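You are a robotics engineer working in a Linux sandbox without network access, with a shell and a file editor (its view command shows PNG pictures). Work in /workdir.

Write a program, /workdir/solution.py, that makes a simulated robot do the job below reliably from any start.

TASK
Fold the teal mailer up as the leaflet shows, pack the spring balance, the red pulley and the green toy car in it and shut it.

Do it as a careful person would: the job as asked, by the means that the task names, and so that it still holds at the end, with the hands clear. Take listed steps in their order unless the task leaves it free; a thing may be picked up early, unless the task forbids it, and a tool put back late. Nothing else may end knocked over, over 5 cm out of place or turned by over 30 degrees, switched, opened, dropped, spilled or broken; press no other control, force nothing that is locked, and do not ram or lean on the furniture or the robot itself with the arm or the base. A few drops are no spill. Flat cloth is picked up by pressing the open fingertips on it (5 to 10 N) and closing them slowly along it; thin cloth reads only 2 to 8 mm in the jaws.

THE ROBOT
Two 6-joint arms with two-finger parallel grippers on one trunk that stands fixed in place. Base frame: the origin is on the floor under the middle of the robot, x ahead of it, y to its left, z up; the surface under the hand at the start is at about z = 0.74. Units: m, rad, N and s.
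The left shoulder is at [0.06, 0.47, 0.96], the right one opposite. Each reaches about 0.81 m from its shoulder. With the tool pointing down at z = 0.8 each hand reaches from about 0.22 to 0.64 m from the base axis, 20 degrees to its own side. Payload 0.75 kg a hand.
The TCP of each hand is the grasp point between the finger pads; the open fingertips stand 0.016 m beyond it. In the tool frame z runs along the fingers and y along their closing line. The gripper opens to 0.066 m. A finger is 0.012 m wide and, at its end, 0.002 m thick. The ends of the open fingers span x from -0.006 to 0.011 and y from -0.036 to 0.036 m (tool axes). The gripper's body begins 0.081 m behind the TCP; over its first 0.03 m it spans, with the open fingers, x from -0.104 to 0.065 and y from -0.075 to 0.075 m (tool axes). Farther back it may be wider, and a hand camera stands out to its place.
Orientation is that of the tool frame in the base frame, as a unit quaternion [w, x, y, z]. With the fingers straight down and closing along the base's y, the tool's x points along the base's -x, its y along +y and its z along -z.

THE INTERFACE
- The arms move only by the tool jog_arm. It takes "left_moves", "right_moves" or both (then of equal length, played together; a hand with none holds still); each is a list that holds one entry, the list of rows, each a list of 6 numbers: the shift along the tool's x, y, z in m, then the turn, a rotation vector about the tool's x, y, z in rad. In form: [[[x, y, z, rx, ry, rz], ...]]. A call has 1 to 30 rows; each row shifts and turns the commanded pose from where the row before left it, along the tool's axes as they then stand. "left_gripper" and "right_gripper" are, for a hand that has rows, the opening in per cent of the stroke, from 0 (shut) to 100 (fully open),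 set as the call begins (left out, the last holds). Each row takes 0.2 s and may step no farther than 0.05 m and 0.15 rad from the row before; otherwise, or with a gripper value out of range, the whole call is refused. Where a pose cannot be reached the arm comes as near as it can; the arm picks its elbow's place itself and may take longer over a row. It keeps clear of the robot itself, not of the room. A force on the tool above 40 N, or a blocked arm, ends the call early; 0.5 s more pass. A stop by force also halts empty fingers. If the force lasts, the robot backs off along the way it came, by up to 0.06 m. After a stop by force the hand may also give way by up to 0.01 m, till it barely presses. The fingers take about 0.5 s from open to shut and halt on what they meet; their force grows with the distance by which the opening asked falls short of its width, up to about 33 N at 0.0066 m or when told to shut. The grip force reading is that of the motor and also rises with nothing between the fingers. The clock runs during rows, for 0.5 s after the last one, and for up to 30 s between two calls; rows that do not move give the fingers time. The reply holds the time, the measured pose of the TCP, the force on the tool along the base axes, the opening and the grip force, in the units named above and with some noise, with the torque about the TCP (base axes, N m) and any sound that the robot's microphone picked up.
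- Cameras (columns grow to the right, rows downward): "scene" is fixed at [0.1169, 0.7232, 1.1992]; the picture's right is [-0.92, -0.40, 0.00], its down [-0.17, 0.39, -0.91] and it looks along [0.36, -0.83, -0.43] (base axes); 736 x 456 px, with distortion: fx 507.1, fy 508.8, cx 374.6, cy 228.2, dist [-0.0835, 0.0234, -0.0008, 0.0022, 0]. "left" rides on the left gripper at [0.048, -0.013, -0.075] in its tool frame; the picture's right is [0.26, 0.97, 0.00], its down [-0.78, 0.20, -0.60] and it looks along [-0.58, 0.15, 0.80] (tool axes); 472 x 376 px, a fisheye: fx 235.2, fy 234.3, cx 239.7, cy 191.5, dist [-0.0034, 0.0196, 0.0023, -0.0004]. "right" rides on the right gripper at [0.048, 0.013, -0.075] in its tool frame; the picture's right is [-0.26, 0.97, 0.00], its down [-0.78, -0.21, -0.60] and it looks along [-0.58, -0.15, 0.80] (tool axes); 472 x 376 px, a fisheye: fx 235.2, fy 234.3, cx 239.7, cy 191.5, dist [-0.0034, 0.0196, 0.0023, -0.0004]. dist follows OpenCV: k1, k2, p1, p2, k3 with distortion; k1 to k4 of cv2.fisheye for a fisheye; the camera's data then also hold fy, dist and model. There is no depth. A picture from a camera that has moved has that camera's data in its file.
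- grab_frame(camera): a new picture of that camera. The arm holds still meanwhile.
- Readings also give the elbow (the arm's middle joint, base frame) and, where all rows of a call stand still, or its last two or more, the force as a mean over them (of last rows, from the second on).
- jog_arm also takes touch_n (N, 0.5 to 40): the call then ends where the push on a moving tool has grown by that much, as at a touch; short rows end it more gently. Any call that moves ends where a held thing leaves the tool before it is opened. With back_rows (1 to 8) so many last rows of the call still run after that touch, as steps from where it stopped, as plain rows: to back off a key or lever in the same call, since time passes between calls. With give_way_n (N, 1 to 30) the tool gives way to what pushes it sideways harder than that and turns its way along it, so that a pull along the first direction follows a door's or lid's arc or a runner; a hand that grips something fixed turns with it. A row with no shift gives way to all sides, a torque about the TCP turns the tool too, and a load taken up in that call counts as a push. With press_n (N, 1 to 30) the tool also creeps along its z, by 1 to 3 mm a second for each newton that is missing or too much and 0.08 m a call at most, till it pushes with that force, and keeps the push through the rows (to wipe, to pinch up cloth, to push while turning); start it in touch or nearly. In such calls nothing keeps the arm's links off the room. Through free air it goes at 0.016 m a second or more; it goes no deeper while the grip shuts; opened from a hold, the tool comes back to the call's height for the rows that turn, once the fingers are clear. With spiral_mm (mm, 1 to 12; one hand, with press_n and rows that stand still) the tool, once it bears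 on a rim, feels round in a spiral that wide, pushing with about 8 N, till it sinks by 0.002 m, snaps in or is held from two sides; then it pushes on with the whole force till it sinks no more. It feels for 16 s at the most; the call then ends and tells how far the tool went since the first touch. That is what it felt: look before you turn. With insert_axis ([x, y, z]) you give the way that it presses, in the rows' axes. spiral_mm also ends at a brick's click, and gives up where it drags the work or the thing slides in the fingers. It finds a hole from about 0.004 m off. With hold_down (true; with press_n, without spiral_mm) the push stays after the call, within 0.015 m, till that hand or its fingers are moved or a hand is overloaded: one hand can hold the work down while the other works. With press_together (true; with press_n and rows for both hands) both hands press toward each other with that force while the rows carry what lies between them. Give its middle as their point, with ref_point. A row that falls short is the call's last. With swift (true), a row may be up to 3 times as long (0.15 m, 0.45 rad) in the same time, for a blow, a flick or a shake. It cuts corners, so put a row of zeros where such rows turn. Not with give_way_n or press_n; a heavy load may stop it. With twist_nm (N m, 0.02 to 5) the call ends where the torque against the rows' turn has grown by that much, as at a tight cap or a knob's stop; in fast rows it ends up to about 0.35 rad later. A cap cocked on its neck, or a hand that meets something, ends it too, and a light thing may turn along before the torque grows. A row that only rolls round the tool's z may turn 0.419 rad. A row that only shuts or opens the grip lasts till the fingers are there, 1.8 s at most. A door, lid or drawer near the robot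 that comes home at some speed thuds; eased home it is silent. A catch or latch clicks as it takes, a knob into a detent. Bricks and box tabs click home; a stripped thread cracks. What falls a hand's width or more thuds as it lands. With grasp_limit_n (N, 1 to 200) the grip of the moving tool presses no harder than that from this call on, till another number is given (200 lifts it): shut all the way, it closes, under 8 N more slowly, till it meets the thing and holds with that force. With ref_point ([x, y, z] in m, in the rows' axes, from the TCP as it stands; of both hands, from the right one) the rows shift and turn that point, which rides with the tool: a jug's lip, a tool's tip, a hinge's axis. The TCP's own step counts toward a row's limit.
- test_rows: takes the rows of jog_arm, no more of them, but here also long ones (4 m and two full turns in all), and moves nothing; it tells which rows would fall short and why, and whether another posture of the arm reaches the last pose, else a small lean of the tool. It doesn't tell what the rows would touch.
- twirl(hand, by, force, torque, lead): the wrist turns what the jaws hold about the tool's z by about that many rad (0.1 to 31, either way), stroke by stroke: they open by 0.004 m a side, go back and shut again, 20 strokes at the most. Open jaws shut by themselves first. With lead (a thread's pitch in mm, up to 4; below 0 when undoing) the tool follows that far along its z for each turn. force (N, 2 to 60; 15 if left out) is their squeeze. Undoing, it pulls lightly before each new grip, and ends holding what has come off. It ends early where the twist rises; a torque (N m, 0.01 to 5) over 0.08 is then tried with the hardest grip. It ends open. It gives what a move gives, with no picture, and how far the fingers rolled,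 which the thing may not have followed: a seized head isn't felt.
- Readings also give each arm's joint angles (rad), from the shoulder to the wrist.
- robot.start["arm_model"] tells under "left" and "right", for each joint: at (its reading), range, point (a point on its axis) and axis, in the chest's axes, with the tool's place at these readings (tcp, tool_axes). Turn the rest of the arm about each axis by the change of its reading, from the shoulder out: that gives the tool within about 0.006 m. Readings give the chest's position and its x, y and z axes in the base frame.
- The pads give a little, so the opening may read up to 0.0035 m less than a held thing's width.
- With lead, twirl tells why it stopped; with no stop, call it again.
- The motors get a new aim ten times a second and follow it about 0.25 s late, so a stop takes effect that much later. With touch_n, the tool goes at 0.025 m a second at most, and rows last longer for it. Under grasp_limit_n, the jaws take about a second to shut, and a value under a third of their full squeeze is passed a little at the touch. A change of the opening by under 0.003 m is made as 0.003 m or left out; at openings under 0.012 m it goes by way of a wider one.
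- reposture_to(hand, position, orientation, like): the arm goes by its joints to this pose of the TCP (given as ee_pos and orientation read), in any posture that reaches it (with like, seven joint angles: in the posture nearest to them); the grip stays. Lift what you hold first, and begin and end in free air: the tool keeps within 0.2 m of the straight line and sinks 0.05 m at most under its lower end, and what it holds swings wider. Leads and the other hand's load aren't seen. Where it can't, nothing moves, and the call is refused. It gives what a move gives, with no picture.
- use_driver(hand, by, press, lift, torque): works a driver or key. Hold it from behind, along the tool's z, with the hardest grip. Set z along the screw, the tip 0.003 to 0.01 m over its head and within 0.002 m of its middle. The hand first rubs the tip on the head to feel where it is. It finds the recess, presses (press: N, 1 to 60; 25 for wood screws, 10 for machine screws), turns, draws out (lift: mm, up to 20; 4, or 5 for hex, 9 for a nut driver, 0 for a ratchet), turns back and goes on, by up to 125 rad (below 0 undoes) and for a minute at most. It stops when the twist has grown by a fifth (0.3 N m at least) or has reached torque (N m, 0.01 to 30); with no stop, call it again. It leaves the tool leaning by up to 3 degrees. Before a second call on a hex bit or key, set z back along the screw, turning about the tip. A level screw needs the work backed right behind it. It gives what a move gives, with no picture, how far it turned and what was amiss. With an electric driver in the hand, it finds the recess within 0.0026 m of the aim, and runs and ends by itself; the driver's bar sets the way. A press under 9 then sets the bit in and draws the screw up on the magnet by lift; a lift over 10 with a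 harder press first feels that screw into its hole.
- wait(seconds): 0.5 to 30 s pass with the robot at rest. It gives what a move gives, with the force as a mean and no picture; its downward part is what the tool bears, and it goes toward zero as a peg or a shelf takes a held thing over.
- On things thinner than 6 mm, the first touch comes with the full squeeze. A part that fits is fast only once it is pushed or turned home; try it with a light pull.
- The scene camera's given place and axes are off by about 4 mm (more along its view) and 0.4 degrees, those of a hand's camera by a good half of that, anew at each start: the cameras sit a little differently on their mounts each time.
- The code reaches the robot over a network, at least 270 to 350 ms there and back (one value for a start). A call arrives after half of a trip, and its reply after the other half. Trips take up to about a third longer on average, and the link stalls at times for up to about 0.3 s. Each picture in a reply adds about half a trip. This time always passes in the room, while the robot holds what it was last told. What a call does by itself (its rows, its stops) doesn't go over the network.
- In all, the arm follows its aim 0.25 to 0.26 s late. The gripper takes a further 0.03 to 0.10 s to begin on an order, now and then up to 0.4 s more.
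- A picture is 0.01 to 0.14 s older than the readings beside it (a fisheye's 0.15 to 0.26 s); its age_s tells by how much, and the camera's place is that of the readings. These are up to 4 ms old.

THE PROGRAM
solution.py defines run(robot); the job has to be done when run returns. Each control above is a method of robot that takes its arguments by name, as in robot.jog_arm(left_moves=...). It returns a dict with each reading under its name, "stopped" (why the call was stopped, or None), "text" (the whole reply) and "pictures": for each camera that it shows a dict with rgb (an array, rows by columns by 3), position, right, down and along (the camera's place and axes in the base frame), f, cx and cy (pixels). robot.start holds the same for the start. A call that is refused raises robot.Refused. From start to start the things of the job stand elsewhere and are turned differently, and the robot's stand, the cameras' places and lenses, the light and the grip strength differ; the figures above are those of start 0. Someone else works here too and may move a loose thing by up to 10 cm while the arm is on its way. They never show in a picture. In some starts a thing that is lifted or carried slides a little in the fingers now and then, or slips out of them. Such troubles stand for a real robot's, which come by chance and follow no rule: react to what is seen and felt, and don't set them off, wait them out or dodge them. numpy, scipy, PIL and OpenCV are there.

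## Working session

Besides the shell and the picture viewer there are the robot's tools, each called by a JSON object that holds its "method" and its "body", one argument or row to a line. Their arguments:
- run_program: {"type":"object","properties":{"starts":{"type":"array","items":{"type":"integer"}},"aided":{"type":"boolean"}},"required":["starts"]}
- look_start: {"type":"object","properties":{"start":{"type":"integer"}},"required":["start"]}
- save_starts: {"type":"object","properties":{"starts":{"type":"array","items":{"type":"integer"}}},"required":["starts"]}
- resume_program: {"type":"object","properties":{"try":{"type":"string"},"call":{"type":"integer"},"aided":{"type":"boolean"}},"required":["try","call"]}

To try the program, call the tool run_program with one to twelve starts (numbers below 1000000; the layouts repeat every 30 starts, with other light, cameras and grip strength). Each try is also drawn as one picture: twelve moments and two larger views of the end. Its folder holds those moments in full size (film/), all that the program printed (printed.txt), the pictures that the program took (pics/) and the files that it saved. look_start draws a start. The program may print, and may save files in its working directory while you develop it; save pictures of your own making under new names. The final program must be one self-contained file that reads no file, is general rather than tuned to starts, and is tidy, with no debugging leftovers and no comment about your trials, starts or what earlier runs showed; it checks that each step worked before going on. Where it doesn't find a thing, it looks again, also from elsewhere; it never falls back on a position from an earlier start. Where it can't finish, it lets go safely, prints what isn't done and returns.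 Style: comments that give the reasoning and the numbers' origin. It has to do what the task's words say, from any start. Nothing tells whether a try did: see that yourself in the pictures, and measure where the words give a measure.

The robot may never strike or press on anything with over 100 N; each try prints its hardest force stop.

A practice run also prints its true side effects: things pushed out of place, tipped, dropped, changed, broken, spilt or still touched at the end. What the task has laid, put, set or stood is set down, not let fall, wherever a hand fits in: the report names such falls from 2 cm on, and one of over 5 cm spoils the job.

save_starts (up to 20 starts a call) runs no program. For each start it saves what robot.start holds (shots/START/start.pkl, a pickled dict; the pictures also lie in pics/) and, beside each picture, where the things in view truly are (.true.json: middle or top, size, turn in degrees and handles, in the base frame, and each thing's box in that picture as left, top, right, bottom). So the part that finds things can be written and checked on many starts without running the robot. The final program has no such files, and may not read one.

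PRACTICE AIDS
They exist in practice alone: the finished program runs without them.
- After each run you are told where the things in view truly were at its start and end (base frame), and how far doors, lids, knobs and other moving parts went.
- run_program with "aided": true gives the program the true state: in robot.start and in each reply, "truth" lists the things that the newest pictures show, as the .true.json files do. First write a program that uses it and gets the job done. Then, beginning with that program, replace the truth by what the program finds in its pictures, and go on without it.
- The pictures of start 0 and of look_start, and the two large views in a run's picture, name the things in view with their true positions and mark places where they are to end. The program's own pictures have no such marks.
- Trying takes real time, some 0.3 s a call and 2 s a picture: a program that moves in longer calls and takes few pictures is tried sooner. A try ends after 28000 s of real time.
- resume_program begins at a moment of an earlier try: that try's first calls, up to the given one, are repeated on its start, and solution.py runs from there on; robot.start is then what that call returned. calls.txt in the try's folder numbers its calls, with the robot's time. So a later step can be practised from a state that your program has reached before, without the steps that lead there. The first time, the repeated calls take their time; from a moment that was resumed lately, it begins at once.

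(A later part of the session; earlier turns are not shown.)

```bash
cd /workdir/dev && cat geo.py model.py core.py
```

```text
import json, pickle, time
import numpy as np, cv2
from scipy.spatial.transform import Rotation as Rot
from scipy.optimize import least_squares
def A(*a): return np.array(a, float)
def unit(v): v=np.asarray(v,float); return v/np.linalg.norm(v)
def rotv(v): return Rot.from_rotvec(v).as_matrix()
def logr(R): return Rot.from_matrix(R).as_rotvec()
def q2R(q): return Rot.from_quat([q[1],q[2],q[3],q[0]]).as_matrix()
def R2q(R): q=Rot.from_matrix(R).as_quat(); return [q[3],q[0],q[1],q[2]]
def Rx(a): return rotv([np.radians(a),0,0])
def Ry(a): return rotv([0,np.radians(a),0])
def Rz(a): return rotv([0,0,np.radians(a)])
def T_(R=np.eye(3),p=(0,0,0)):
    T=np.eye(4);T[:3,:3]=R;T[:3,3]=p;return T
def inv(T): return T_(T[:3,:3].T,-T[:3,:3].T@T[:3,3])
def app(T,p): return np.asarray(p)@T[:3,:3].T+T[:3,3]
def camT(c):
    R=np.array([c['right'],c['down'],c['along']],float).T
    u,_,v=np.linalg.svd(R); return T_(u@v,c['position'])
def proj_c(c,P):
    P=np.atleast_2d(P); d=np.asarray(c['dist'],float)
    if c['model']=='fisheye':
        r=np.hypot(P[:,0],P[:,1])+1e-12; t=np.arctan2(r,P[:,2]); t2=t*t
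        s=t*(1+t2*(d[0]+t2*(d[1]+t2*(d[2]+t2*d[3]))))/r
        x,y=P[:,0]*s,P[:,1]*s
    else:
        z=np.maximum(P[:,2],1e-3); a,b=P[:,0]/z,P[:,1]/z; r2=np.minimum(a*a+b*b,2.0)
        s=1+r2*(d[0]+r2*(d[1]+r2*d[4]))
        x=a*s+2*d[2]*a*b+d[3]*(r2+2*a*a); y=b*s+d[2]*(r2+2*b*b)+2*d[3]*a*b
    return np.stack([c['f']*x+c['cx'],c['fy']*y+c['cy']],1)
def proj(c,P,T=None): return proj_c(c,app(inv(camT(c) if T is None else T),P))
def rays_c(c,px):
    px=np.atleast_2d(np.asarray(px,float)); d=np.asarray(c['dist'],float)
    x=(px[:,0]-c['cx'])/c['f']; y=(px[:,1]-c['cy'])/c['fy']
    if c['model']=='fisheye':
        r=np.hypot(x,y)+1e-12; t=r.copy()
        for _ in range(8):
            t2=t*t; t=r/(1+t2*(d[0]+t2*(d[1]+t2*(d[2]+t2*d[3]))))
        return np.stack([np.sin(t)*x/r,np.sin(t)*y/r,np.cos(t)],1)
    a,b=x.copy(),y.copy()
    for _ in range(8):
        r2=a*a+b*b; s=1+r2*(d[0]+r2*(d[1]+r2*d[4]))
        a,b=(x-2*d[2]*a*b-d[3]*(r2+2*a*a))/s,(y-d[2]*(r2+2*b*b)-2*d[3]*a*b)/s
    v=np.stack([a,b,np.ones_like(a)],1); return v/np.linalg.norm(v,axis=1,keepdims=True)
def onplane(c,px,z,T=None):
    T=camT(c) if T is None else T
    v=rays_c(c,px)@T[:3,:3].T; return T[:3,3]+v*((z-T[2,3])/v[:,2])[:,None]
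SIGN={'left':-1.,'right':1.}
def shoulder(h): return A(.06,-.47*SIGN[h],.96)
L1,L1OFF,L2,L3=np.hypot(.3,.06),np.arctan2(.06,.3),.3,.1998
QLO=A(-3.054,-1.815,.035,-3.054,-1.833,-3.054);QHI=A(3.054,1.222,3.107,3.054,2.199,3.054)
TOOL0=np.array([[0,0,1],[0,1,0],[-1,0,0]],float)
def fk(h,q,allp=False):
    s=SIGN[h]; R=rotv([0,0,s*q[0]]); p=shoulder(h)
    e=p+R@rotv([0,q[1]+L1OFF,0])@A(0,0,L1)
    R=R@rotv([0,q[1]+q[2]-np.pi/2,0]); w=e+R[:,0]*L2
    R=R@rotv([s*q[3],0,0])@rotv([0,q[4],0])@rotv([s*q[5],0,0])@TOOL0
    T=T_(R,w+R[:,2]*L3)
    return (T,e,w) if allp else T
def ik(h,T,flip=False):
    s=SIGN[h]; w=T[:3,3]-T[:3,2]*L3-shoulder(h); d=np.linalg.norm(w)
    az=np.arctan2(w[1],w[0]); el=np.arctan2(w[2],np.hypot(w[0],w[1]))
    c=(L1*L1+d*d-L2*L2)/(2*L1*d)
    if abs(c)>1: return None
    up=el+np.arccos(c); q1=np.pi/2-up-L1OFF
    bend=np.pi-np.arccos((L1*L1+L2*L2-d*d)/(2*L1*L2)); q2=bend+L1OFF
    R=(rotv([0,0,az])@rotv([0,q1+q2-np.pi/2,0])).T@T[:3,:3]@TOOL0.T
    q4=np.arccos(np.clip(R[0,0],-1,1)); q3=np.arctan2(R[1,0],-R[2,0]); q5=np.arctan2(R[0,1],R[0,2])
    if flip: q4=-q4; q3=(q3+2*np.pi)%(2*np.pi)-np.pi; q5=(q5+2*np.pi)%(2*np.pi)-np.pi
    return A(s*az,q1,q2,s*q3,q4,s*q5)
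def toolR(z,xhint):
    z=unit(z); x=unit(np.asarray(xhint,float)-z*np.dot(xhint,z)); return np.array([x,np.cross(z,x),z]).T
DOWN=np.diag([-1.,1,-1])
TH=3.0
def mirror(poly,su,sv): return [(u*su,v*sv) for u,v in poly]
def make_panels():
    # name: parent, pivot (u,v), axis (u,v), outline; the outline's closing edge is the hinge
    P={'base':(None,(0,0),(1,0),[(-54,-88.2),(54,-88.2),(54,88.2),(-54,88.2)])}
    notch=[(-113+10*np.cos(a),10*np.sin(a)) for a in np.linspace(-np.pi/2,np.pi/2,5)]
    P['front']=('base',(-54,0),(0,1),[(-54,-85),(-113,-85)]+notch+[(-113,85),(-54,85)])
    P['back']=('base',(54,0),(0,-1),[(54,-85),(113,-85),(113,85),(54,85)])
    P['lid']=('back',(113,0),(0,-1),[(113,-76.7),(217.7,-76.7),(217.7,76.7),(113,76.7)])
    t=[(217.7,72.5),(254,72),(263,69),(269.5,62.5),(272,53)]
    P['tuck']=('lid',(217.7,0),(0,-1),mirror(t,1,-1)+t[::-1])
    for s,n in((1,'L'),(-1,'R')):
        ear=[(58,85),(58,130),(61,134),(94.5,134),(108.5,110),(110.5,85)]
        P['fear'+n]=('front',(0,85*s),(s,0),mirror(ear,-1,s))
        P['bear'+n]=('back',(0,85*s),(s,0),mirror(ear,1,s))
        P['outer'+n]=('base',(0,88.2*s),(s,0),mirror([(-55,88.2),(-55,147.3),(55,147.3),(55,88.2)],1,s))
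        P['top'+n]=('outer'+n,(0,147.3*s),(s,0),mirror([(-51.5,147.3),(-51.5,154.1),(51.5,154.1),(51.5,147.3)],1,s))
        P['inner'+n]=('top'+n,(0,154.1*s),(s,0),mirror([(-51.5,154.1),(-48.5,212),(48.5,212),(51.5,154.1)],1,s))
        P['wing'+n]=('lid',(0,76.7*s),(s,0),mirror([(115,76.7),(118,90),(128,104),(160,127),(194,127),(211,76.7)],1,s))
    return P
PANELS=make_panels()
def frames(ang):
    F={}
    for n,(par,piv,ax,_) in PANELS.items():
        if par is None: F[n]=np.eye(4); continue
        R=rotv(np.radians(ang.get(n,0.))*A(*ax,0)); p=A(*piv,TH/2)/1e3
        F[n]=F[par]@T_(R,p-R@p)
    return F
def inside(poly,q):
    a=np.asarray(poly,float); b=np.roll(a,-1,0)
    x,y=q[:,0,None],q[:,1,None]
    c=((a[:,1]>y)!=(b[:,1]>y))&(x<(b[:,0]-a[:,0])*(y-a[:,1])/(b[:,1]-a[:,1]+1e-12)+a[:,0])
    return c.sum(1)%2==1
def make_rim(step=3.):
    out={}
    for n,(_,_,_,poly) in PANELS.items():
        pts=[];nrm=[]
        for a,b in zip(np.array(poly,float),np.roll(np.array(poly,float),-1,0)):
            l=np.linalg.norm(b-a); k=max(1,int(l/step)); q=a+(b-a)*((np.arange(k)+.5)/k)[:,None]
            e=A(b[1]-a[1],a[0]-b[0])/l
            if inside(poly,((a+b)/2+e*.2)[None])[0]: e=-e
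            free=np.ones(k,bool)
            for m in PANELS:
                if m!=n: free&=~inside(PANELS[m][3],q+e*1.)
            pts.append(q[free]); nrm.append(np.tile(e,(free.sum(),1)))
        out[n]=(np.vstack(pts)/1e3,np.vstack(nrm))
    return out
RIM=make_rim()
def first_hit(F,o,d):
    best=np.full(len(d),np.inf); who=np.full(len(d),-1)
    for i,(n,(_,_,_,poly)) in enumerate(PANELS.items()):
        Ti=inv(F[n]); oo=app(Ti,o); dd=d@Ti[:3,:3].T
        t=(TH/2e3-oo[2])/(dd[:,2]+1e-12); q=(oo+dd*t[:,None])[:,:2]*1e3
        ok=(t>0)&(t<best)&inside(poly,q); best[ok]=t[ok]; who[ok]=i
    return best,who
def tealness(rgb):
    f=cv2.GaussianBlur(rgb.astype(np.float32),(0,0),.6)
    return ((f[...,1]+f[...,2])/2-f[...,0])/(f.sum(2)/3+15)
def sample(im,p): return cv2.remap(im,p[...,0].astype(np.float32),p[...,1].astype(np.float32),cv2.INTER_LINEAR,borderMode=cv2.BORDER_CONSTANT,borderValue=float('nan'))
def outline(c,C,ang):
    """C: camera in the mailer frame. Visible rim points against non-mailer background."""
    F=frames(ang); o=C[:3,3]; N=[];Q=[];P=[];E=[]
    for n,(q,e) in RIM.items():
        if not len(q): continue
        z=TH/1e3 if app(inv(F[n]),o)[2]>TH/2e3 else 0.
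        q3=np.c_[q,np.full(len(q),z)]; N+=[n]*len(q); Q.append(q3); P.append(app(F[n],q3)); E.append(np.c_[e,np.zeros(len(e))]@F[n][:3,:3].T)
    N=np.array(N);Q=np.vstack(Q);P=np.vstack(P);E=np.vstack(E)
    Tn=np.vstack([np.cross(np.c_[RIM[n][1],np.zeros(len(RIM[n][1]))],[0,0,1])@F[n][:3,:3].T for n in RIM if len(RIM[n][0])])
    p=proj(c,P,C); t=proj(c,P+Tn*1e-3,C)-p; nn=np.c_[t[:,1],-t[:,0]]; nn/=np.linalg.norm(nn,axis=1,keepdims=True)+1e-9
    nn*=np.sign(((proj(c,P+E*1e-3,C)-p)*nn).sum(1))[:,None]
    H,W=c['rgb'].shape[:2]; ok=(p[:,0]>3)&(p[:,0]<W-4)&(p[:,1]>3)&(p[:,1]<H-4)&(app(inv(C),P)[:,2]>.01)
    N,Q,P,p,nn=N[ok],Q[ok],P[ok],p[ok],nn[ok]
    d=P-o; r=np.linalg.norm(d,axis=1); t,_=first_hit(F,o,d/r[:,None]); seen=t>r-.008
    _,w=first_hit(F,o,rays_c(c,p+nn*5)@C[:3,:3].T)
    return N,Q,P,p,nn,seen,w<0
def find_edges(teal,bright,p,nn,reach):
    s=np.arange(-reach-3,reach+3.01,.5); pts=p[:,None]+nn[:,None]*s[None,:,None]
    v=sample(teal,pts); g=v[:,:-6]-v[:,6:]; sc=s[3:-3]
    g=np.nan_to_num(g); k=np.argmax(g*(1-.3*(sc/reach)**2),1); i=np.arange(len(k)); k=np.clip(k,1,len(sc)-2)
    a,b,cc=g[i,k-1],g[i,k],g[i,k+1]; off=sc[k]+.25*np.clip((a-cc)/(a-2*b+cc-1e-9),-1,1)
    br=sample(bright,pts); outv=br[i,np.minimum(k+9,len(s)-1)]; inv_=br[i,np.maximum(k-3,0)]
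    return off,(b>.12)&(outv>inv_*.9)
def fit_cam(c,C,ang={},reaches=(25,12,6,3,3)):
    teal=tealness(c['rgb']); bright=c['rgb'].astype(np.float32).mean(2)
    for reach in reaches:
        N,Q,P,p,nn,seen,bg=outline(c,C,ang); k=seen&bg; N,Q,P,p,nn=N[k],Q[k],P[k],p[k],nn[k]
        off,ok=find_edges(teal,bright,p,nn,reach); N,Q,P,tg,nn=N[ok],Q[ok],P[ok],(p+nn*off[:,None])[ok],nn[ok]
        f=lambda x:((proj(c,P,C@T_(rotv(x[:3]),x[3:]))-tg)*nn).sum(1)
        r=least_squares(f,np.zeros(6),loss='cauchy',f_scale=reach/5,x_scale=[1,1,1,.2,.2,.2]); C=C@T_(rotv(r.x[:3]),r.x[3:])
    return C,r.fun,N,Q,tg
def draw(c,C,ang={},sc=2,tg=None):
    im=cv2.resize(c['rgb'][...,::-1].copy(),None,fx=sc,fy=sc,interpolation=cv2.INTER_CUBIC)
    N,Q,P,p,nn,seen,bg=outline(c,C,ang)
    for q,b in zip(p[seen],bg[seen]): cv2.circle(im,tuple(int(v) for v in((q+.5)*sc-.5)*16),12,(0,0,255) if b else(255,0,255),-1,cv2.LINE_AA,4)
    return im
HANDS=('left','right')
TABLE=.74
TIP=.016
STRICT=True
def pitch_loads(h,q):
    T,e,w=fk(h,q,True); s=shoulder(h); d=A(np.cos(SIGN[h]*q[0]),np.sin(SIGN[h]*q[0]),0); c=w+T[:3,2]*.1
    return (.6*(e-s)+(w-s)+1.5*(c-s))@d,((w-e)+1.5*(c-e))@d
def dead_band(h,q):
    a,b=pitch_loads(h,q)
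    return A(0,BAND[0]*a,BAND[1]*b,0,0,0),A(.0017,BAND[2]*a,BAND[3]*b,.003,.004,.003)
STIFF=A(60,290,250,30,90,20)
def jacobian(h,q,at=(0,0,TIP)):
    p=app(fk(h,q),at); return np.array([(app(fk(h,q+d),at)-p)/1e-5 for d in np.eye(6)*1e-5])
BAND=[.0154,.013,.0117,.014]
class Arm:
    def __init__(s,h,start):
        s.h=h; s.dq=np.zeros(6); s.mount=np.eye(4); s.cmd=T_(DOWN,A(*start[h+'_ee_pos'])+A(0,0,.006)); s.update(start)
        s.edge=np.zeros((3,6)); s.exact=False; s.push=np.zeros(3); s.at=A(0,0,TIP); s.side=np.zeros(6); s.goal=s.true(); s.grip=100
    def update(s,r):
        h=s.h; s.read=T_(q2R(r[h+'_orientation']),r[h+'_ee_pos']); s.q=ik(h,s.read,r[h+'_joint angles'][5]<0)
        if s.q is None: s.q=np.delete(r[h+'_joint angles'],2)
        s.gap=r[h+'_finger_gap']; s.force=A(*r[h+'_force'])
    def true(s): return fk(s.h,s.q+s.dq)
    def plan(s,Ts,comp=True,push=None):
        """commanded poses for the true poses Ts"""
        out=[]; q0=s.q.copy(); side=s.side.copy()
        f0=s.push; s.push=f0 if push is None else A(*push)
        for i,T in enumerate(Ts):
            q=ik(s.h,T)
            if q is None: raise ValueError('unreachable %s %s'%(s.h,T[:3,3]))
            q=q-s.dq; d=q-q0
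            if comp:
                mv=abs(d)>.001; side=np.where(mv,np.sign(d),side); q0=np.where(mv,q,q0)
            J=jacobian(s.h,q,s.at); give=J@(f0+(s.push-f0)*(i+1)/len(Ts))/STIFF; more=J@(s.push-f0)/STIFF
            if push is not None: side=np.where(~mv&(abs(more)>.002),np.sign(more),side)
            c,w=dead_band(s.h,q); out.append(fk(s.h,q+give-c+side*w-s.edge[side.astype(int),range(6)]))
        s.side=side
        return out
    def learn(s,q0,gain=.5):
        if not s.exact: return
        c,w=dead_band(s.h,s.q); e=s.q-ik(s.h,s.cmd)-c+s.side*w
        for j in range(6):
            k=int(s.side[j])
            if k and (s.q[j]-q0[j])*k>.001: s.edge[k,j]+=gain*np.clip(e[j]-s.edge[k,j],-.006,.006)
            elif k and (e[j]-s.edge[k,j])*k<0: s.edge[k,j]+=gain*np.clip(e[j]-s.edge[k,j],-.006,.006)
        s.edge[0]=(s.edge[1]+s.edge[-1])/2
def between(a,b,t): return T_(a[:3,:3]@rotv(logr(a[:3,:3].T@b[:3,:3])*t),a[:3,3]*(1-t)+b[:3,3]*t)
def dist(a,b): return np.linalg.norm(a[:3,3]-b[:3,3]),np.linalg.norm(logr(a[:3,:3].T@b[:3,:3]))
class Rig:
    def __init__(s,robot):
        s.r=robot; s.arm={h:Arm(h,robot.start) for h in HANDS}; s.last=robot.start; s.n=0; s.log=[]; s.M=None; s.ang={}; s.views=[]
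    def call(s,name,**kw):
        r=getattr(s.r,name)(**kw); s.n+=1
        if name!='grab_frame':
            s.last=r
            for a in s.arm.values(): a.update(r)
        return r
    def send(s,C,**kw):
        """C: hand -> commanded poses, equally many"""
        rows={h:[] for h in C}; poses={h:[] for h in C}; cur={h:s.arm[h].cmd for h in C}
        for i in range(len(next(iter(C.values())))):
            k=max(int(max(d/.045,a/.14))+1 for d,a in(dist(cur[h],C[h][i]) for h in C))
            for h in C:
                a=cur[h]
                for j in range(1,k+1):
                    b=between(a,C[h][i],j/k); d=inv(cur[h])@b; cur[h]=b; poses[h].append(b)
                    rows[h].append([float(v) for v in(*d[:3,3],*logr(d[:3,:3]))])
        n=len(rows[h])
        for a in range(0,n,30):
            r=s.call('jog_arm',**{h+'_moves':[rows[h][a:a+30]] for h in C},**kw)
            notes=[ln for ln in r['text'].split('\n') if not ln.startswith(('clock','left_','right_','chest','left joints','right joints','stops so far'))]
            if notes: s.say('   !',' | '.join(notes)[:260])
            cut=bool(r['stopped']) or 'approached as far' in r['text']
            for h in C: s.arm[h].cmd=poses[h][min(a+29,n-1)]
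            for h in(HANDS if r['stopped'] else C if cut else()):
                s.arm[h].cmd=s.arm[h].read.copy(); s.arm[h].goal=s.arm[h].true(); s.arm[h].side[:]=0
            if cut and STRICT and 'left the tool' not in(r['stopped'] or ''): raise RuntimeError('cut')
            if cut: break
        return not cut
    def move(s,left=None,right=None,step=.03,turn=.12,still=0,comp=True,free=False,push={},rows=1,tag='',**kw):
        q0={h:a.q for h,a in s.arm.items()}
        G={h:(T if isinstance(T,list) else [T]) for h,T in(('left',left),('right',right)) if T is not None}
        P={h:[] for h in G}
        for i in range(len(next(iter(G.values())))):
            a={h:G[h][i-1] if i else s.arm[h].goal for h in G}
            k=max(max(rows,int(max(d/step,t/turn)-1e-6)+1) for d,t in(dist(a[h],G[h][i]) for h in G))
            for h in G: P[h]+=[between(a[h],G[h][i],j/k) for j in range(1,k+1)]
        C={}
        for h in G:
            C[h]=s.arm[h].plan(P[h],comp,push.get(h)); C[h]+=[C[h][-1]]*still; s.arm[h].goal=G[h][-1]
            if h+'_gripper' in kw: s.arm[h].grip=kw[h+'_gripper']
        ok=s.send(C,**kw); s.note(tag,G)
        if ok and free:
            for h in G: s.arm[h].learn(q0[h])
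        return ok
    def settle(s,*hands,tol=.001,tries=2):
        for _ in range(tries):
            G={h:s.arm[h].goal for h in hands if dist(s.arm[h].true(),s.arm[h].goal)[0]>tol}
            if G: s.move(**G,free=True,tag='_settle')
    def anchor(s,h,T):
        a=s.arm[h]; T=fk(h,ik(h,T)-a.dq)
        s.call('reposture_to',hand=h,position=[float(v) for v in T[:3,3]],orientation=[float(v) for v in R2q(T[:3,:3])])
        a.cmd=T; a.goal=a.true(); a.side[:]=0; a.exact=True; s.note('anchor',[h])
    def look(s,cam,tag=''):
        r=s.call('grab_frame',camera=cam); c=dict(r['pictures'][cam]); c['name']=cam
        if cam in s.arm: c['q']=s.arm[cam].q.copy(); c['X']=inv(s.arm[cam].read)@camT(c); c['gap']=s.arm[cam].gap
        s.pic(c,r,tag)
        return c
    def cam_pose(s,c):
        if c['name'] not in s.arm: return camT(c)
        a=s.arm[c['name']]; return fk(a.h,c['q']+a.dq)@c['X']@a.mount
def small(x): return T_(rotv(x[:3]),x[3:6])
def log6(T): return np.r_[logr(T[:3,:3]),T[:3,3]]
def flat_pose(x): return T_(rotv([0,0,x[2]]),[x[0],x[1],TABLE])
def yaw_of(M): return np.arctan2(M[1,0],M[0,0])
def add_view(g,c,reaches):
    C,res,N,Q,tg=fit_cam(c,inv(g.M)@g.cam_pose(c),reaches=reaches)
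    if len(res)<80 or np.median(abs(res))>.7: g.say('bad view',len(res)); return
    N,Q,P,p,nn,seen,bg=outline(c,C,{}); k=seen&bg; off,ok=find_edges(tealness(c['rgb']),c['rgb'].astype(np.float32).mean(2),p[k],nn[k],3)
    P,p,nn=P[k][ok],p[k][ok],nn[k][ok]
    J=np.array([((proj(c,P,C@small(d))-p)*nn).sum(1)/1e-5 for d in np.eye(6)*1e-5]).T
    S=np.linalg.inv(J.T@J/2.**2)+np.diag([.003]*3+[.0005]*3)**2
    g.views.append(dict(h=c['name'],q=c['q'],X=c['X'],C=C,W=np.linalg.cholesky(np.linalg.inv(S)).T))
def calibrate(g):
    sig=A(.02,.02,.025,.04,.04,.03,.004,.004,.004,.002,.002,.002)
    def res(x):
        M=flat_pose(x[24:]); o=[x[:12]/sig,x[12:24]/sig]
        for v in g.views:
            y=x[:12] if v['h']=='left' else x[12:24]
            o.append(v['W']@log6(inv(M@v['C'])@fk(v['h'],v['q']+y[:6])@v['X']@small(y[6:])))
        return np.concatenate(o)
    x=np.r_[np.concatenate([np.r_[a.dq,log6(a.mount)] for a in g.arm.values()]),g.M[0,3],g.M[1,3],yaw_of(g.M)]
    r=least_squares(res,x,loss='soft_l1',f_scale=2.,x_scale=.01); x=r.x
    for a,y in zip(g.arm.values(),(x[:12],x[12:24])): a.dq=y[:6]; a.mount=small(y[6:]); a.goal=a.true()
    g.M=flat_pose(x[24:]); return r
def hand_R(z,x): return toolR(z,x)
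def survey(g):
    m=g.M[:3,3]
    for h in HANDS:
        s=-SIGN[h]; first=True
        for dx,dy,z,lean,roll in((.05,0,.93,(-.3,.45),0),(.07,.04,.85,(-.3,.15),-1.2),(.04,-.02,.84,(-.1,.8),-.2),(.08,0,.86,(-.3,.7),1.0),(.13,.0,.86,(-.55,.5),0)):
            p=A(m[0]+dx,m[1]+dy*s,z)
            for k in range(30):
                T=T_(toolR((lean[0],-s*lean[1],-1),(-np.cos(roll),-s*np.sin(roll),0)),p); q=ik(h,T)
                if q is not None and q[2]>.5: break
                p=p+unit((shoulder(h)-p)*[1,1,0])*.01
            if first: g.anchor(h,T)
            else: g.move(**{h:T},tag='_survey',free=True)
            add_view(g,g.look(h,'cal'),(30,20,12,6,3,3) if first else(16,10,6,3,3)); r=calibrate(g); first=False
        g.move(**{h:T_(toolR((0,-.3*s,-1),(-1,0,0)),(.35,m[1]+s*.27,.95))},tag='_park',free=True)
    g.say('cal',np.round(r.x*1e3,1).tolist(),'rms',np.round(r.fun[24:].std(),2))
```

```bash
cd /workdir/dev && cat ex.py
```

```text
MIR=np.diag([1.,-1,1,1])
MID=A(.0025,0,TIP)
OTHER={'left':'right','right':'left'}
def cs(a): return np.cos(np.radians(a)),np.sin(np.radians(a))
def aim(az,el,x=(0,0,-1)): return toolR(-(Rz(az)@Ry(-el)@A(1,0,0)),x)
def Q(R,p,at=MID): return T_(R,A(*p)/1e3-R@A(*at))
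def off(T,u=0,v=0,z=0): return T_(p=A(u,v,z)/1e3)@T
def own(h,T): return T if h=='left' else MIR@T@MIR
def steps(a,b,d): return np.linspace(a,b,int(abs(a-b)/d)+2)[1:]
def probe(g,h,Ts):
    cur=g.arm[h].cmd; rows=[]
    for b in Ts: d=inv(cur)@b; cur=b; rows.append([float(v) for v in(*d[:3,3],*logr(d[:3,:3]))])
    r=g.r.test_rows(**{h+'_moves':[rows]}); g.n+=1
    return r['text']
class Hand:
    """one hand, addressed in the mailer's frame and mirrored for the right one"""
    def __init__(s,g,h): s.g=g; s.h=h; s.a=g.arm[h]; s.s=-SIGN[h]; s.n='L' if h=='left' else 'R'
    def world(s,T): return s.g.M@own(s.h,T)
    def local(s,T): return own(s.h,inv(s.g.M)@T)
    def goal(s): return s.local(s.a.goal)
    def point(s,at): s.a.at=A(*at)*[1,s.s,1]
    def pos(s): return app(inv(s.g.M)@s.a.true(),s.a.at)*[1e3,1e3*s.s,1e3]
    def force(s): return s.g.M[:3,:3].T@s.a.force*[1,s.s,1]
    def go(s,T=None,push=None,gap=None,tag='_',**kw):
        Ts=[s.a.goal] if T is None else [s.world(t) for t in(T if isinstance(T,list) else [T])]
        if gap is not None: kw[s.h+'_gripper']=float(np.clip(gap/.66,0,100))
        if push is not None: kw['push']={s.h:s.g.M[:3,:3]@(A(*push)*[1,s.s,1])}
        ok=s.g.move(**{s.h:Ts},tag=tag,**kw)
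        if not ok and getattr(s.g,'held',None) and s.g.held[0]!=s.h:
            s.g.note('holder',[s.g.held[0]]); h,T,F=s.g.held; s.g.arm[h].push=np.zeros(3); s.g.move(**{h:T},push={h:(0,0,-F)},rows=2,tag='repress')
        if not ok: ok=s.g.move(**{s.h:Ts[-1]},tag=tag+' again',**kw)
        return ok
    def travel(s,T,gap=None,**kw):
        a,b=ik(s.h,s.a.goal),ik(s.h,s.world(T)); s.a.push=np.zeros(3)
        return s.go([s.local(fk(s.h,a+(b-a)*t)) for t in steps(0,1,.1/(abs(b-a).max()+1e-6))],gap=gap,step=.045,turn=.14,free=True,**kw)
    def settle(s): s.g.settle(s.h)
    def by(s,u=0,v=0,z=0,**kw): return s.go(off(s.goal(),u,v,z),**kw)
    def hold(s,R,p,gap,F=15,high=70):
        at=A(.0025-.0065*np.sign(R[2,0])*(abs(R[2,0])>.1),0,TIP); s.point(at)
        s.travel(Q(R,(*p,high),at),gap); s.go(Q(R,(*p,12),at),free=True); s.settle()
        s.go(Q(R,(*p,3),at),step=.004); s.go(push=(0,0,-F),rows=3,still=1,tag='hold'); s.g.held=(s.h,s.a.goal,F)
    def unhold(s,up=80):
        s.g.held=None; s.go(push=(0,0,0),rows=2); T=s.goal(); s.go(off(T,*(T[:3,2]*up/T[2,2])))
HOLD_R=aim(100,60,(0,0,1))
def hold_base(H): H.hold(HOLD_R,(-17,13),0,high=90)
def pad(v,z,u=0,tilt=15,x=-1,finger=1,gap=66,lean=0):
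    """the tip of the outer (1) or inner (-1) finger at (u,v,z), the jaws closing along v"""
    return Q(aim(90,90-tilt,(x,0,0))@Ry(lean*x),A(u,v,z)-finger*gap/2*A(0,cs(tilt)[0],-cs(tilt)[1]))
def lift_edge(H,u,v0,r,top=36,tilt=15,F=8,anchor=(0,-150),x=-1,dwell=0):
    H.point(A(.0025,-.033*x,TIP)); d=unit(A(anchor[0]-u,anchor[1]-v0-r,0))*F
    pt=lambda rr,th=0,dz=0:pad(v0+rr*cs(th)[0],.6+dz+rr*cs(th)[1],u,tilt,x)
    H.travel(pt(r+6,0,70),66); H.go(pt(r+6,0,8),free=True); H.settle()
    H.go(pt(r+6,0,-1),step=.003,push=(0,0,-2),tag='touch')
    H.go(pt(r-2,0,-1),rows=3,still=1,push=d+(0,0,-2),tag='side'); e=np.clip(H.pos()[1]-v0-r,-6,0); v0+=e
    H.go(pt(r,0,6),rows=4,push=d,tag='up')
    H.go([pt(r,t) for t in steps(np.degrees(6/r),top,np.degrees(3/r))],push=d*.7+(0,0,-1.5),tag='arc')
    if dwell: H.g.call('wait',seconds=dwell); H.go(tag='dwelt')
    H.go(pt(r+2,top),rows=2,push=(0,0,0)); H.go(pt(r+20,top*.6),tag='off')
    return pt
def ear_pose(w,th,el,r=36,d=10):
    """pinch on the left ear of wall w (+1 back) at wall angle th; the ear bends into the tool's plane"""
    z=aim(90,el)[:,2]; wall='back' if w>0 else 'front'; n='bearL' if w>0 else 'fearL'
    zw=frames({wall:th})[wall][:3,:3].T@z; a=np.degrees(np.arctan2(-zw[2],-zw[1]))
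    F=frames({wall:th,n:a})[n]; y=F[:3,2]; R=np.array([np.cross(y,z),y,z]).T
    if (R[:,0]@F[:3,0]>0)!=(w>0): R=R*[-1,-1,1]
    return Q(R,app(F,A(w*(54+r),85+d,1.5)/1e3)*1e3)
def wall_path(w,a,b): return [ear_pose(w,t,np.interp(t,(0,50,130),(42,35,35))) for t in steps(a,b,4)]
def raise_wall(H,w):
    lift_edge(H,78*w,85,49); H.point(MID); T=ear_pose(w,0,42,33,28)
    H.by(z=70); H.travel(off(T,0,45,70),45); H.go(off(T,0,30,0),free=True); H.settle()
    H.go(T,step=.006,tag='scoop'); H.go(gap=10,still=2)
    H.go(ear_pose(w,0,42),step=.006,tag='deep'); H.go(gap=0,still=2,tag='pinch')
    if H.a.gap<.001: raise RuntimeError('no ear')
    for a,b,F in((0,40,2.5),(40,90,2.5),(90,143,2)): H.go(wall_path(w,a,b),push=(-F*w,0,0),tag='raise%d'%b)
    H.g.call('wait',seconds=30); H.go(tag='dwelt')
    H.go(wall_path(w,143,90),push=(0,0,0)); H.go(gap=53,still=2); H.by(v=60,tag='out')
def ear_push(w,a,th=80,d=36,r=24,gap=7):
    wall='back' if w>0 else 'front'; n='bearL' if w>0 else 'fearL'
    p=app(frames({wall:th,n:a})[n],A(w*(54+r),85+d,1.5-gap)/1e3)*1e3
    az=np.interp(a,(0,90,170),(75,90,105) if w>0 else (80,80,70))
    return Q(aim(az,37)@Rz(-90) if w>0 else aim(az,40)@Rz(-135),p)
def fold_ear(H,w,top=175,th=82,dwell=3):
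    H.point(MID); E=lambda a:ear_push(w,a,th,r=np.interp(a,(60,130),(24,13)))
    H.travel(off(E(-20),0,50,40),0); H.go(E(-20),free=True); H.settle()
    for a,b in((-20,90),(90,140),(140,top)): H.go([E(t) for t in steps(a,b,9)],tag='ear%d'%b)
    if dwell: H.g.call('wait',seconds=dwell); H.go(tag='dwelt')
    H.go([E(t) for t in steps(top,75,10)]); H.by(0,60,50,tag='earback')



def right_walls(H):
    H.point(MID); F=lambda u,z=48:jaw(62,z,72,0,0,u,8); B=lambda u,v=115,z=112:jaw(v,z,50,0,0,u,0)
    H.travel(F(-98,85),0); H.go(F(-98),free=True); H.settle(); H.go(F(-59),step=.008,still=2,tag='front up'); H.go(F(-90),step=.008,tag='let'); H.go(F(-90,90))
    H.travel(B(20,160,130)); H.go(B(120,150,120),free=True); H.go(B(120),free=True); H.settle(); H.go(B(52),step=.008,still=2,tag='back up'); H.go(B(100),step=.008,tag='let'); H.go(B(100,165,125))
def jaw(v,z,ang,gap,finger,u=-9,lean=None):
    """tip of the outer (1) or inner (-1) finger at (v,z); the tool rises at ang from the outward horizontal"""
    return pad(v,z,u,90-ang,-1,finger,gap,np.interp(ang,(45,80),(0,21)) if lean is None else lean)
def on_outer(t,r,out=0): return A(88.2,1.5)+r*A(*cs(t))+out*A(*cs(t-90))
def scoop_path(): return [jaw(203,5,40,60,1),jaw(152,11,40,60,1),jaw(*on_outer(45,60,1.5),48,60,1),jaw(*on_outer(70,60,1.5),55,60,1),jaw(*on_outer(92,60,1.5),62,60,1)]
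def bend(t,ang,gap): return jaw(*on_outer(t,52,-1.5),ang,gap,-1)
def raise_side(H):
    lift_edge(H,-20,151,61,top=42,tilt=15,anchor=(0,0),dwell=10); H.point(MID)
    H.go(jaw(228,25,40,60,1),gap=60); H.go(jaw(224,5,40,60,1),free=True); H.settle(); H.go(tag='down')
    for T in scoop_path(): H.go(T,step=.008,tag='scoop')
    H.g.call('wait',seconds=5); H.go(tag='dwelt')
    H.go([jaw(*on_outer(t,60,1.5),62,60,1) for t in(70,50)])
def crease_top(H):
    H.go(jaw(*on_outer(45,58,6),62,60,1)); H.go(bend(48,62,24),gap=24,rows=3,tag='astride')
    for t,ang,gap in((42,80,22),(30,98,18),(18,112,9)): H.go(bend(t,ang,gap),gap=gap,turn=.08,tag='bend')
    H.g.call('wait',seconds=8); H.go(tag='dwelt')
    H.go(jaw(*on_outer(42,55,-8),95,40,-1),gap=40,rows=3,tag='relax'); H.by(v=-5,z=75,tag='off')
def on_inner(t,total,s=41):
    """point on the inner wall's outside, s from its crease; the top crease takes the first 92 degrees"""
    top=min(total-10,92); return on_outer(t,59.1)+6.8*A(*cs(t+top))+s*A(*cs(t+total))+1.5*A(*cs(t+total-90))
def roll_side(H):
    H.point(MID); P=lambda t,total,ang,gap,dv=0,dz=0:jaw(*on_inner(t,total)+(dv,dz),ang,gap,-1)
    H.go(P(40,50,65,60,25,40),gap=60); H.go(P(40,50,65,60,22),free=True); H.settle()
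    for a in((40,50,65),(55,62,68),(70,72,70),(83,85,72),(85,105,74)): H.go(P(*a,60),step=.006,tag='ell')

    for a in((86,120,76,50),(87,135,80,39),(88,150,84,30),(89,165,88,20)): H.go(P(*a),gap=a[3],rows=3,tag='roll')
    H.go(P(90,180,90,10),gap=0,rows=3,still=2,tag='home')
    H.go(gap=24,still=1); H.go(jaw(83,36,90,24,0)); H.go(gap=0,still=5,grasp_limit_n=8,tag='_light')
    for z in(28,20): H.go(jaw(84.5,z,90,24,0),push=(0,0,-14),rows=3,still=1,tag='drag')
    H.go(push=(0,0,0),rows=2); H.go(gap=36,still=2,grasp_limit_n=200); H.by(z=75,tag='away')
HUB=jaw(200,150,60,0,0,-10,0)
def withdraw(H):
    T=H.goal(); H.point(MID); H.go(off(T,0,0,max(0,110-app(T,MID)[2]*1e3))); H.go(Q(H.goal()[:3,:3],(-10,200,150))); H.travel(HUB)
def side_wall(H): raise_side(H); crease_top(H); roll_side(H)
def ridge(z,u=-8,v=82.5): return Q(aim(180,76,(0,1,0)),(u,v,z))
def press_ridge(H,Fs=(8,12,16,20,25,30)):
    H.point(MID); H.travel(ridge(100),0); H.go(ridge(72),free=True); H.settle(); H.go(ridge(63),step=.004,tag='near')
    for F in Fs: H.go(push=(0,0,-F),rows=2,still=1,tag='press%d'%F)
    H.go(push=(0,0,0),rows=2); H.by(z=50,tag='up')
def on_flap(t,top,inner,s,out=1.5): return on_outer(t,59.1)+6.8*A(*cs(t+top))+s*A(*cs(t+top+inner))+out*A(*cs(t+top+inner-90))
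def raise_side2(H):
    lift_edge(H,-20,151,61,top=38,tilt=15,anchor=(0,0),dwell=3); H.point(MID); J=lambda p,el:jaw(*p,el,56,1)
    H.go(J((228,25),40),gap=56); H.go(J((224,5),40),free=True); H.settle(); H.go(tag='down')
    H.go([J((203,5),40),J((172,9),40)],step=.008,tag='under')
    for t,el in((25,42),(50,46),(70,50),(90,52)): H.go(J(on_flap(t,3,15,15),el),step=.008,tag='raise')
    for top,el in((20,52),(40,54),(60,56),(80,58),(95,60)): H.go(J(on_flap(91,top,15,15),el),step=.005,tag='top')
    H.g.call('wait',seconds=5); H.go(tag='dwelt')
    H.go([J(on_flap(t,top,15,15),56) for t,top in((88,60),(65,45),(40,40))],step=.008,tag='back'); H.by(v=25,tag='off')
def roll_side2(H):
    H.point(MID); P=lambda t,total,ang,gap,dv=0,dz=0:jaw(*on_inner(t,total)+(dv,dz),ang,gap,-1)
    H.go(P(45,57,62,56,55,0),gap=56); H.go(P(45,57,62,56,12),free=True)
    for a in((50,60,65),(70,72,70),(83,85,72),(85,105,74)): H.go(P(*a,56),step=.006,tag='ell')
    for a in((87,120,77,52),(89,135,82,42),(90,150,87,33)): H.go(P(*a),gap=a[3],rows=3,push=(0,0,-3),tag='roll')
    z=H.pos()[2]; H.go(jaw(79,z,90,0,0),push=(0,0,0),gap=22,rows=3,tag='level'); H.go(jaw(84.5,z,90,0,0),push=(0,0,2),gap=0,rows=3,still=2,tag='home')
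    if H.a.gap>.011: H.go(push=(0,0,7),rows=2,still=2,tag='lift')
    if H.a.gap>.011: raise RuntimeError('stall')
    H.go(gap=24,still=1,push=(0,0,0)); H.go(jaw(84.5,38,90,24,0)); H.go(gap=0,still=5,grasp_limit_n=10,tag='light')
    H.go(jaw(84.5,28,90,24,0),push=(0,0,-18),rows=3,still=1,tag='drag')
    H.go(push=(0,0,0),rows=2); H.go(gap=36,still=2,grasp_limit_n=200); H.by(z=75,tag='away')
BOX=dict(front=88,back=88,**{n+s:90 for n in('fear','bear','outer','top','inner') for s in 'LR'})
def hold_pose(z=46,u=-20): return jaw(84.8,z,90,0,0,u,34)
def hold_wall(H,F=8):
    H.point(MID); H.travel(off(hold_pose(),-20,0,55),36); H.go(hold_pose(),free=True,tag='at'); H.settle(); H.go(gap=0,still=3,tag='pinch'); H.go(push=(0,0,-F),rows=2,still=1,tag='hold'); H.g.held=(H.h,H.a.goal,F)
def let_wall(H): H.g.held=None; H.go(push=(0,0,0),rows=2); H.go(gap=36,still=2); H.by(-20,0,60)
def tuck_pose(t,lid=0,s=24,dep=12,skew=25):
    F=frames(dict(BOX,lid=lid,tuck=t))['tuck']; z=-F[:3,:3]@A(cs(skew)[1],cs(skew)[0],0)
    return Q(toolR(z,F[:3,0]),app(F,A(217.7+s,72-dep,1.5)/1e3)*1e3)
def back_off(T,d): return T@T_(p=(0,0,-d/1e3))
def fold_tuck(H,top=125,dwell=10):
    H.point(MID); H.travel(back_off(tuck_pose(0),60),50); H.go(tuck_pose(0),free=True); H.settle(); H.go(gap=0,still=3,tag='pinch')
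    for a,b in((0,45),(45,90),(90,top)): H.go([tuck_pose(t) for t in steps(a,b,6)],tag='tuck%d'%b)
    H.g.call('wait',seconds=dwell); H.go(tag='dwelt'); H.go([tuck_pose(t) for t in steps(top,75,7)],tag='back'); H.go(gap=30,still=2); H.go(back_off(H.goal(),60),tag='out')
def wing_pose(w,el=30,a=60,d=37):
    F=frames(dict(BOX,wingL=w))['wingL']; z=-F[:3,:3]@A(cs(el)[1],cs(el)[0],0)
    return Q(toolR(z,-F[:3,0]),app(F,A(113+a,76.7+d,1.5)/1e3)*1e3)
def beside(u,v,z=118): return Q(aim(90,20,(0,0,-1)),(u,v,z))
def fold_wing(H,top=108,dwell=30):
    H.point(MID); H.travel(back_off(wing_pose(0),50),50); H.go(wing_pose(0),free=True); H.settle(); H.go(gap=0,still=3,tag='pinch')
    for a,b in((0,45),(45,90),(90,top)): H.go([wing_pose(t) for t in steps(a,b,6)],tag='wing%d'%b)
    H.g.call('wait',seconds=3); H.go([wing_pose(t) for t in steps(top,58,7)],tag='back'); H.go(gap=30,still=2); H.go(back_off(H.goal(),45),tag='out')
    H.travel(beside(48,135),46); H.go(beside(48,108),free=True); H.settle()
    for u,v in((48,90),(48,75),(49,60),(52,48)): H.go(beside(u,v),step=.006,tag='in')
    H.go(beside(52,48),gap=30,rows=3,tag='shut'); H.go(beside(52,48),gap=18,rows=3,still=2,tag='flat')
    H.g.call('wait',seconds=dwell); H.go(tag='dwelt'); H.go(beside(45,55),gap=46,rows=3,still=1,tag='open'); H.go(beside(45,135),tag='off')
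def ridge_hold(z): return jaw(85.5,z,58,0,0,-10,0)
def hold_ridge(H,F=8):
    H.point(MID); H.travel(off(ridge_hold(90),0,30,0),0); H.go(ridge_hold(72),free=True); H.settle(); H.go(ridge_hold(63),step=.004); H.go(push=(0,0,-F),rows=2,still=1,tag='hold'); H.g.held=(H.h,H.a.goal,F)
def astride(u,z,v=25): return Q(aim(90,65,(0,1,0)),(u,v,z))
def flatten_tuck(H,dwell=30):
    H.point(MID); H.travel(astride(50,225),44); H.go(astride(50,190),free=True); H.settle()
    for u,z in((49,175),(48,160),(49,145),(52,135)): H.go(astride(u,z),step=.006,tag='down')
    H.go(astride(55,135),gap=25,rows=3,tag='shut'); H.go(astride(56,135),gap=0,rows=3,still=2,tag='flat')
    H.g.call('wait',seconds=dwell); H.go(tag='dwelt'); H.go(astride(45,140),gap=44,rows=3,still=1,tag='open'); H.go(astride(45,215),tag='up')
def lid_push(t,a=80,out=4,v=15):
    p=app(frames(dict(BOX,lid=t))['lid'],A(113+a,v,-out)/1e3)*1e3
    return Q(aim(90,65,(0,1,0)),p)
def close_lid(H):
    H.point(MID); H.travel(off(lid_push(-15),0,0,60),0); H.go(lid_push(-15),free=True); H.settle()
    for a,b in((-15,20),(20,35),(35,50),(50,60),(60,70),(70,80),(80,90)): H.go([lid_push(t,out=np.interp(t,(0,40,90),(8,3,1))) for t in steps(a,b,4)],tag='lid%d'%b)
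```

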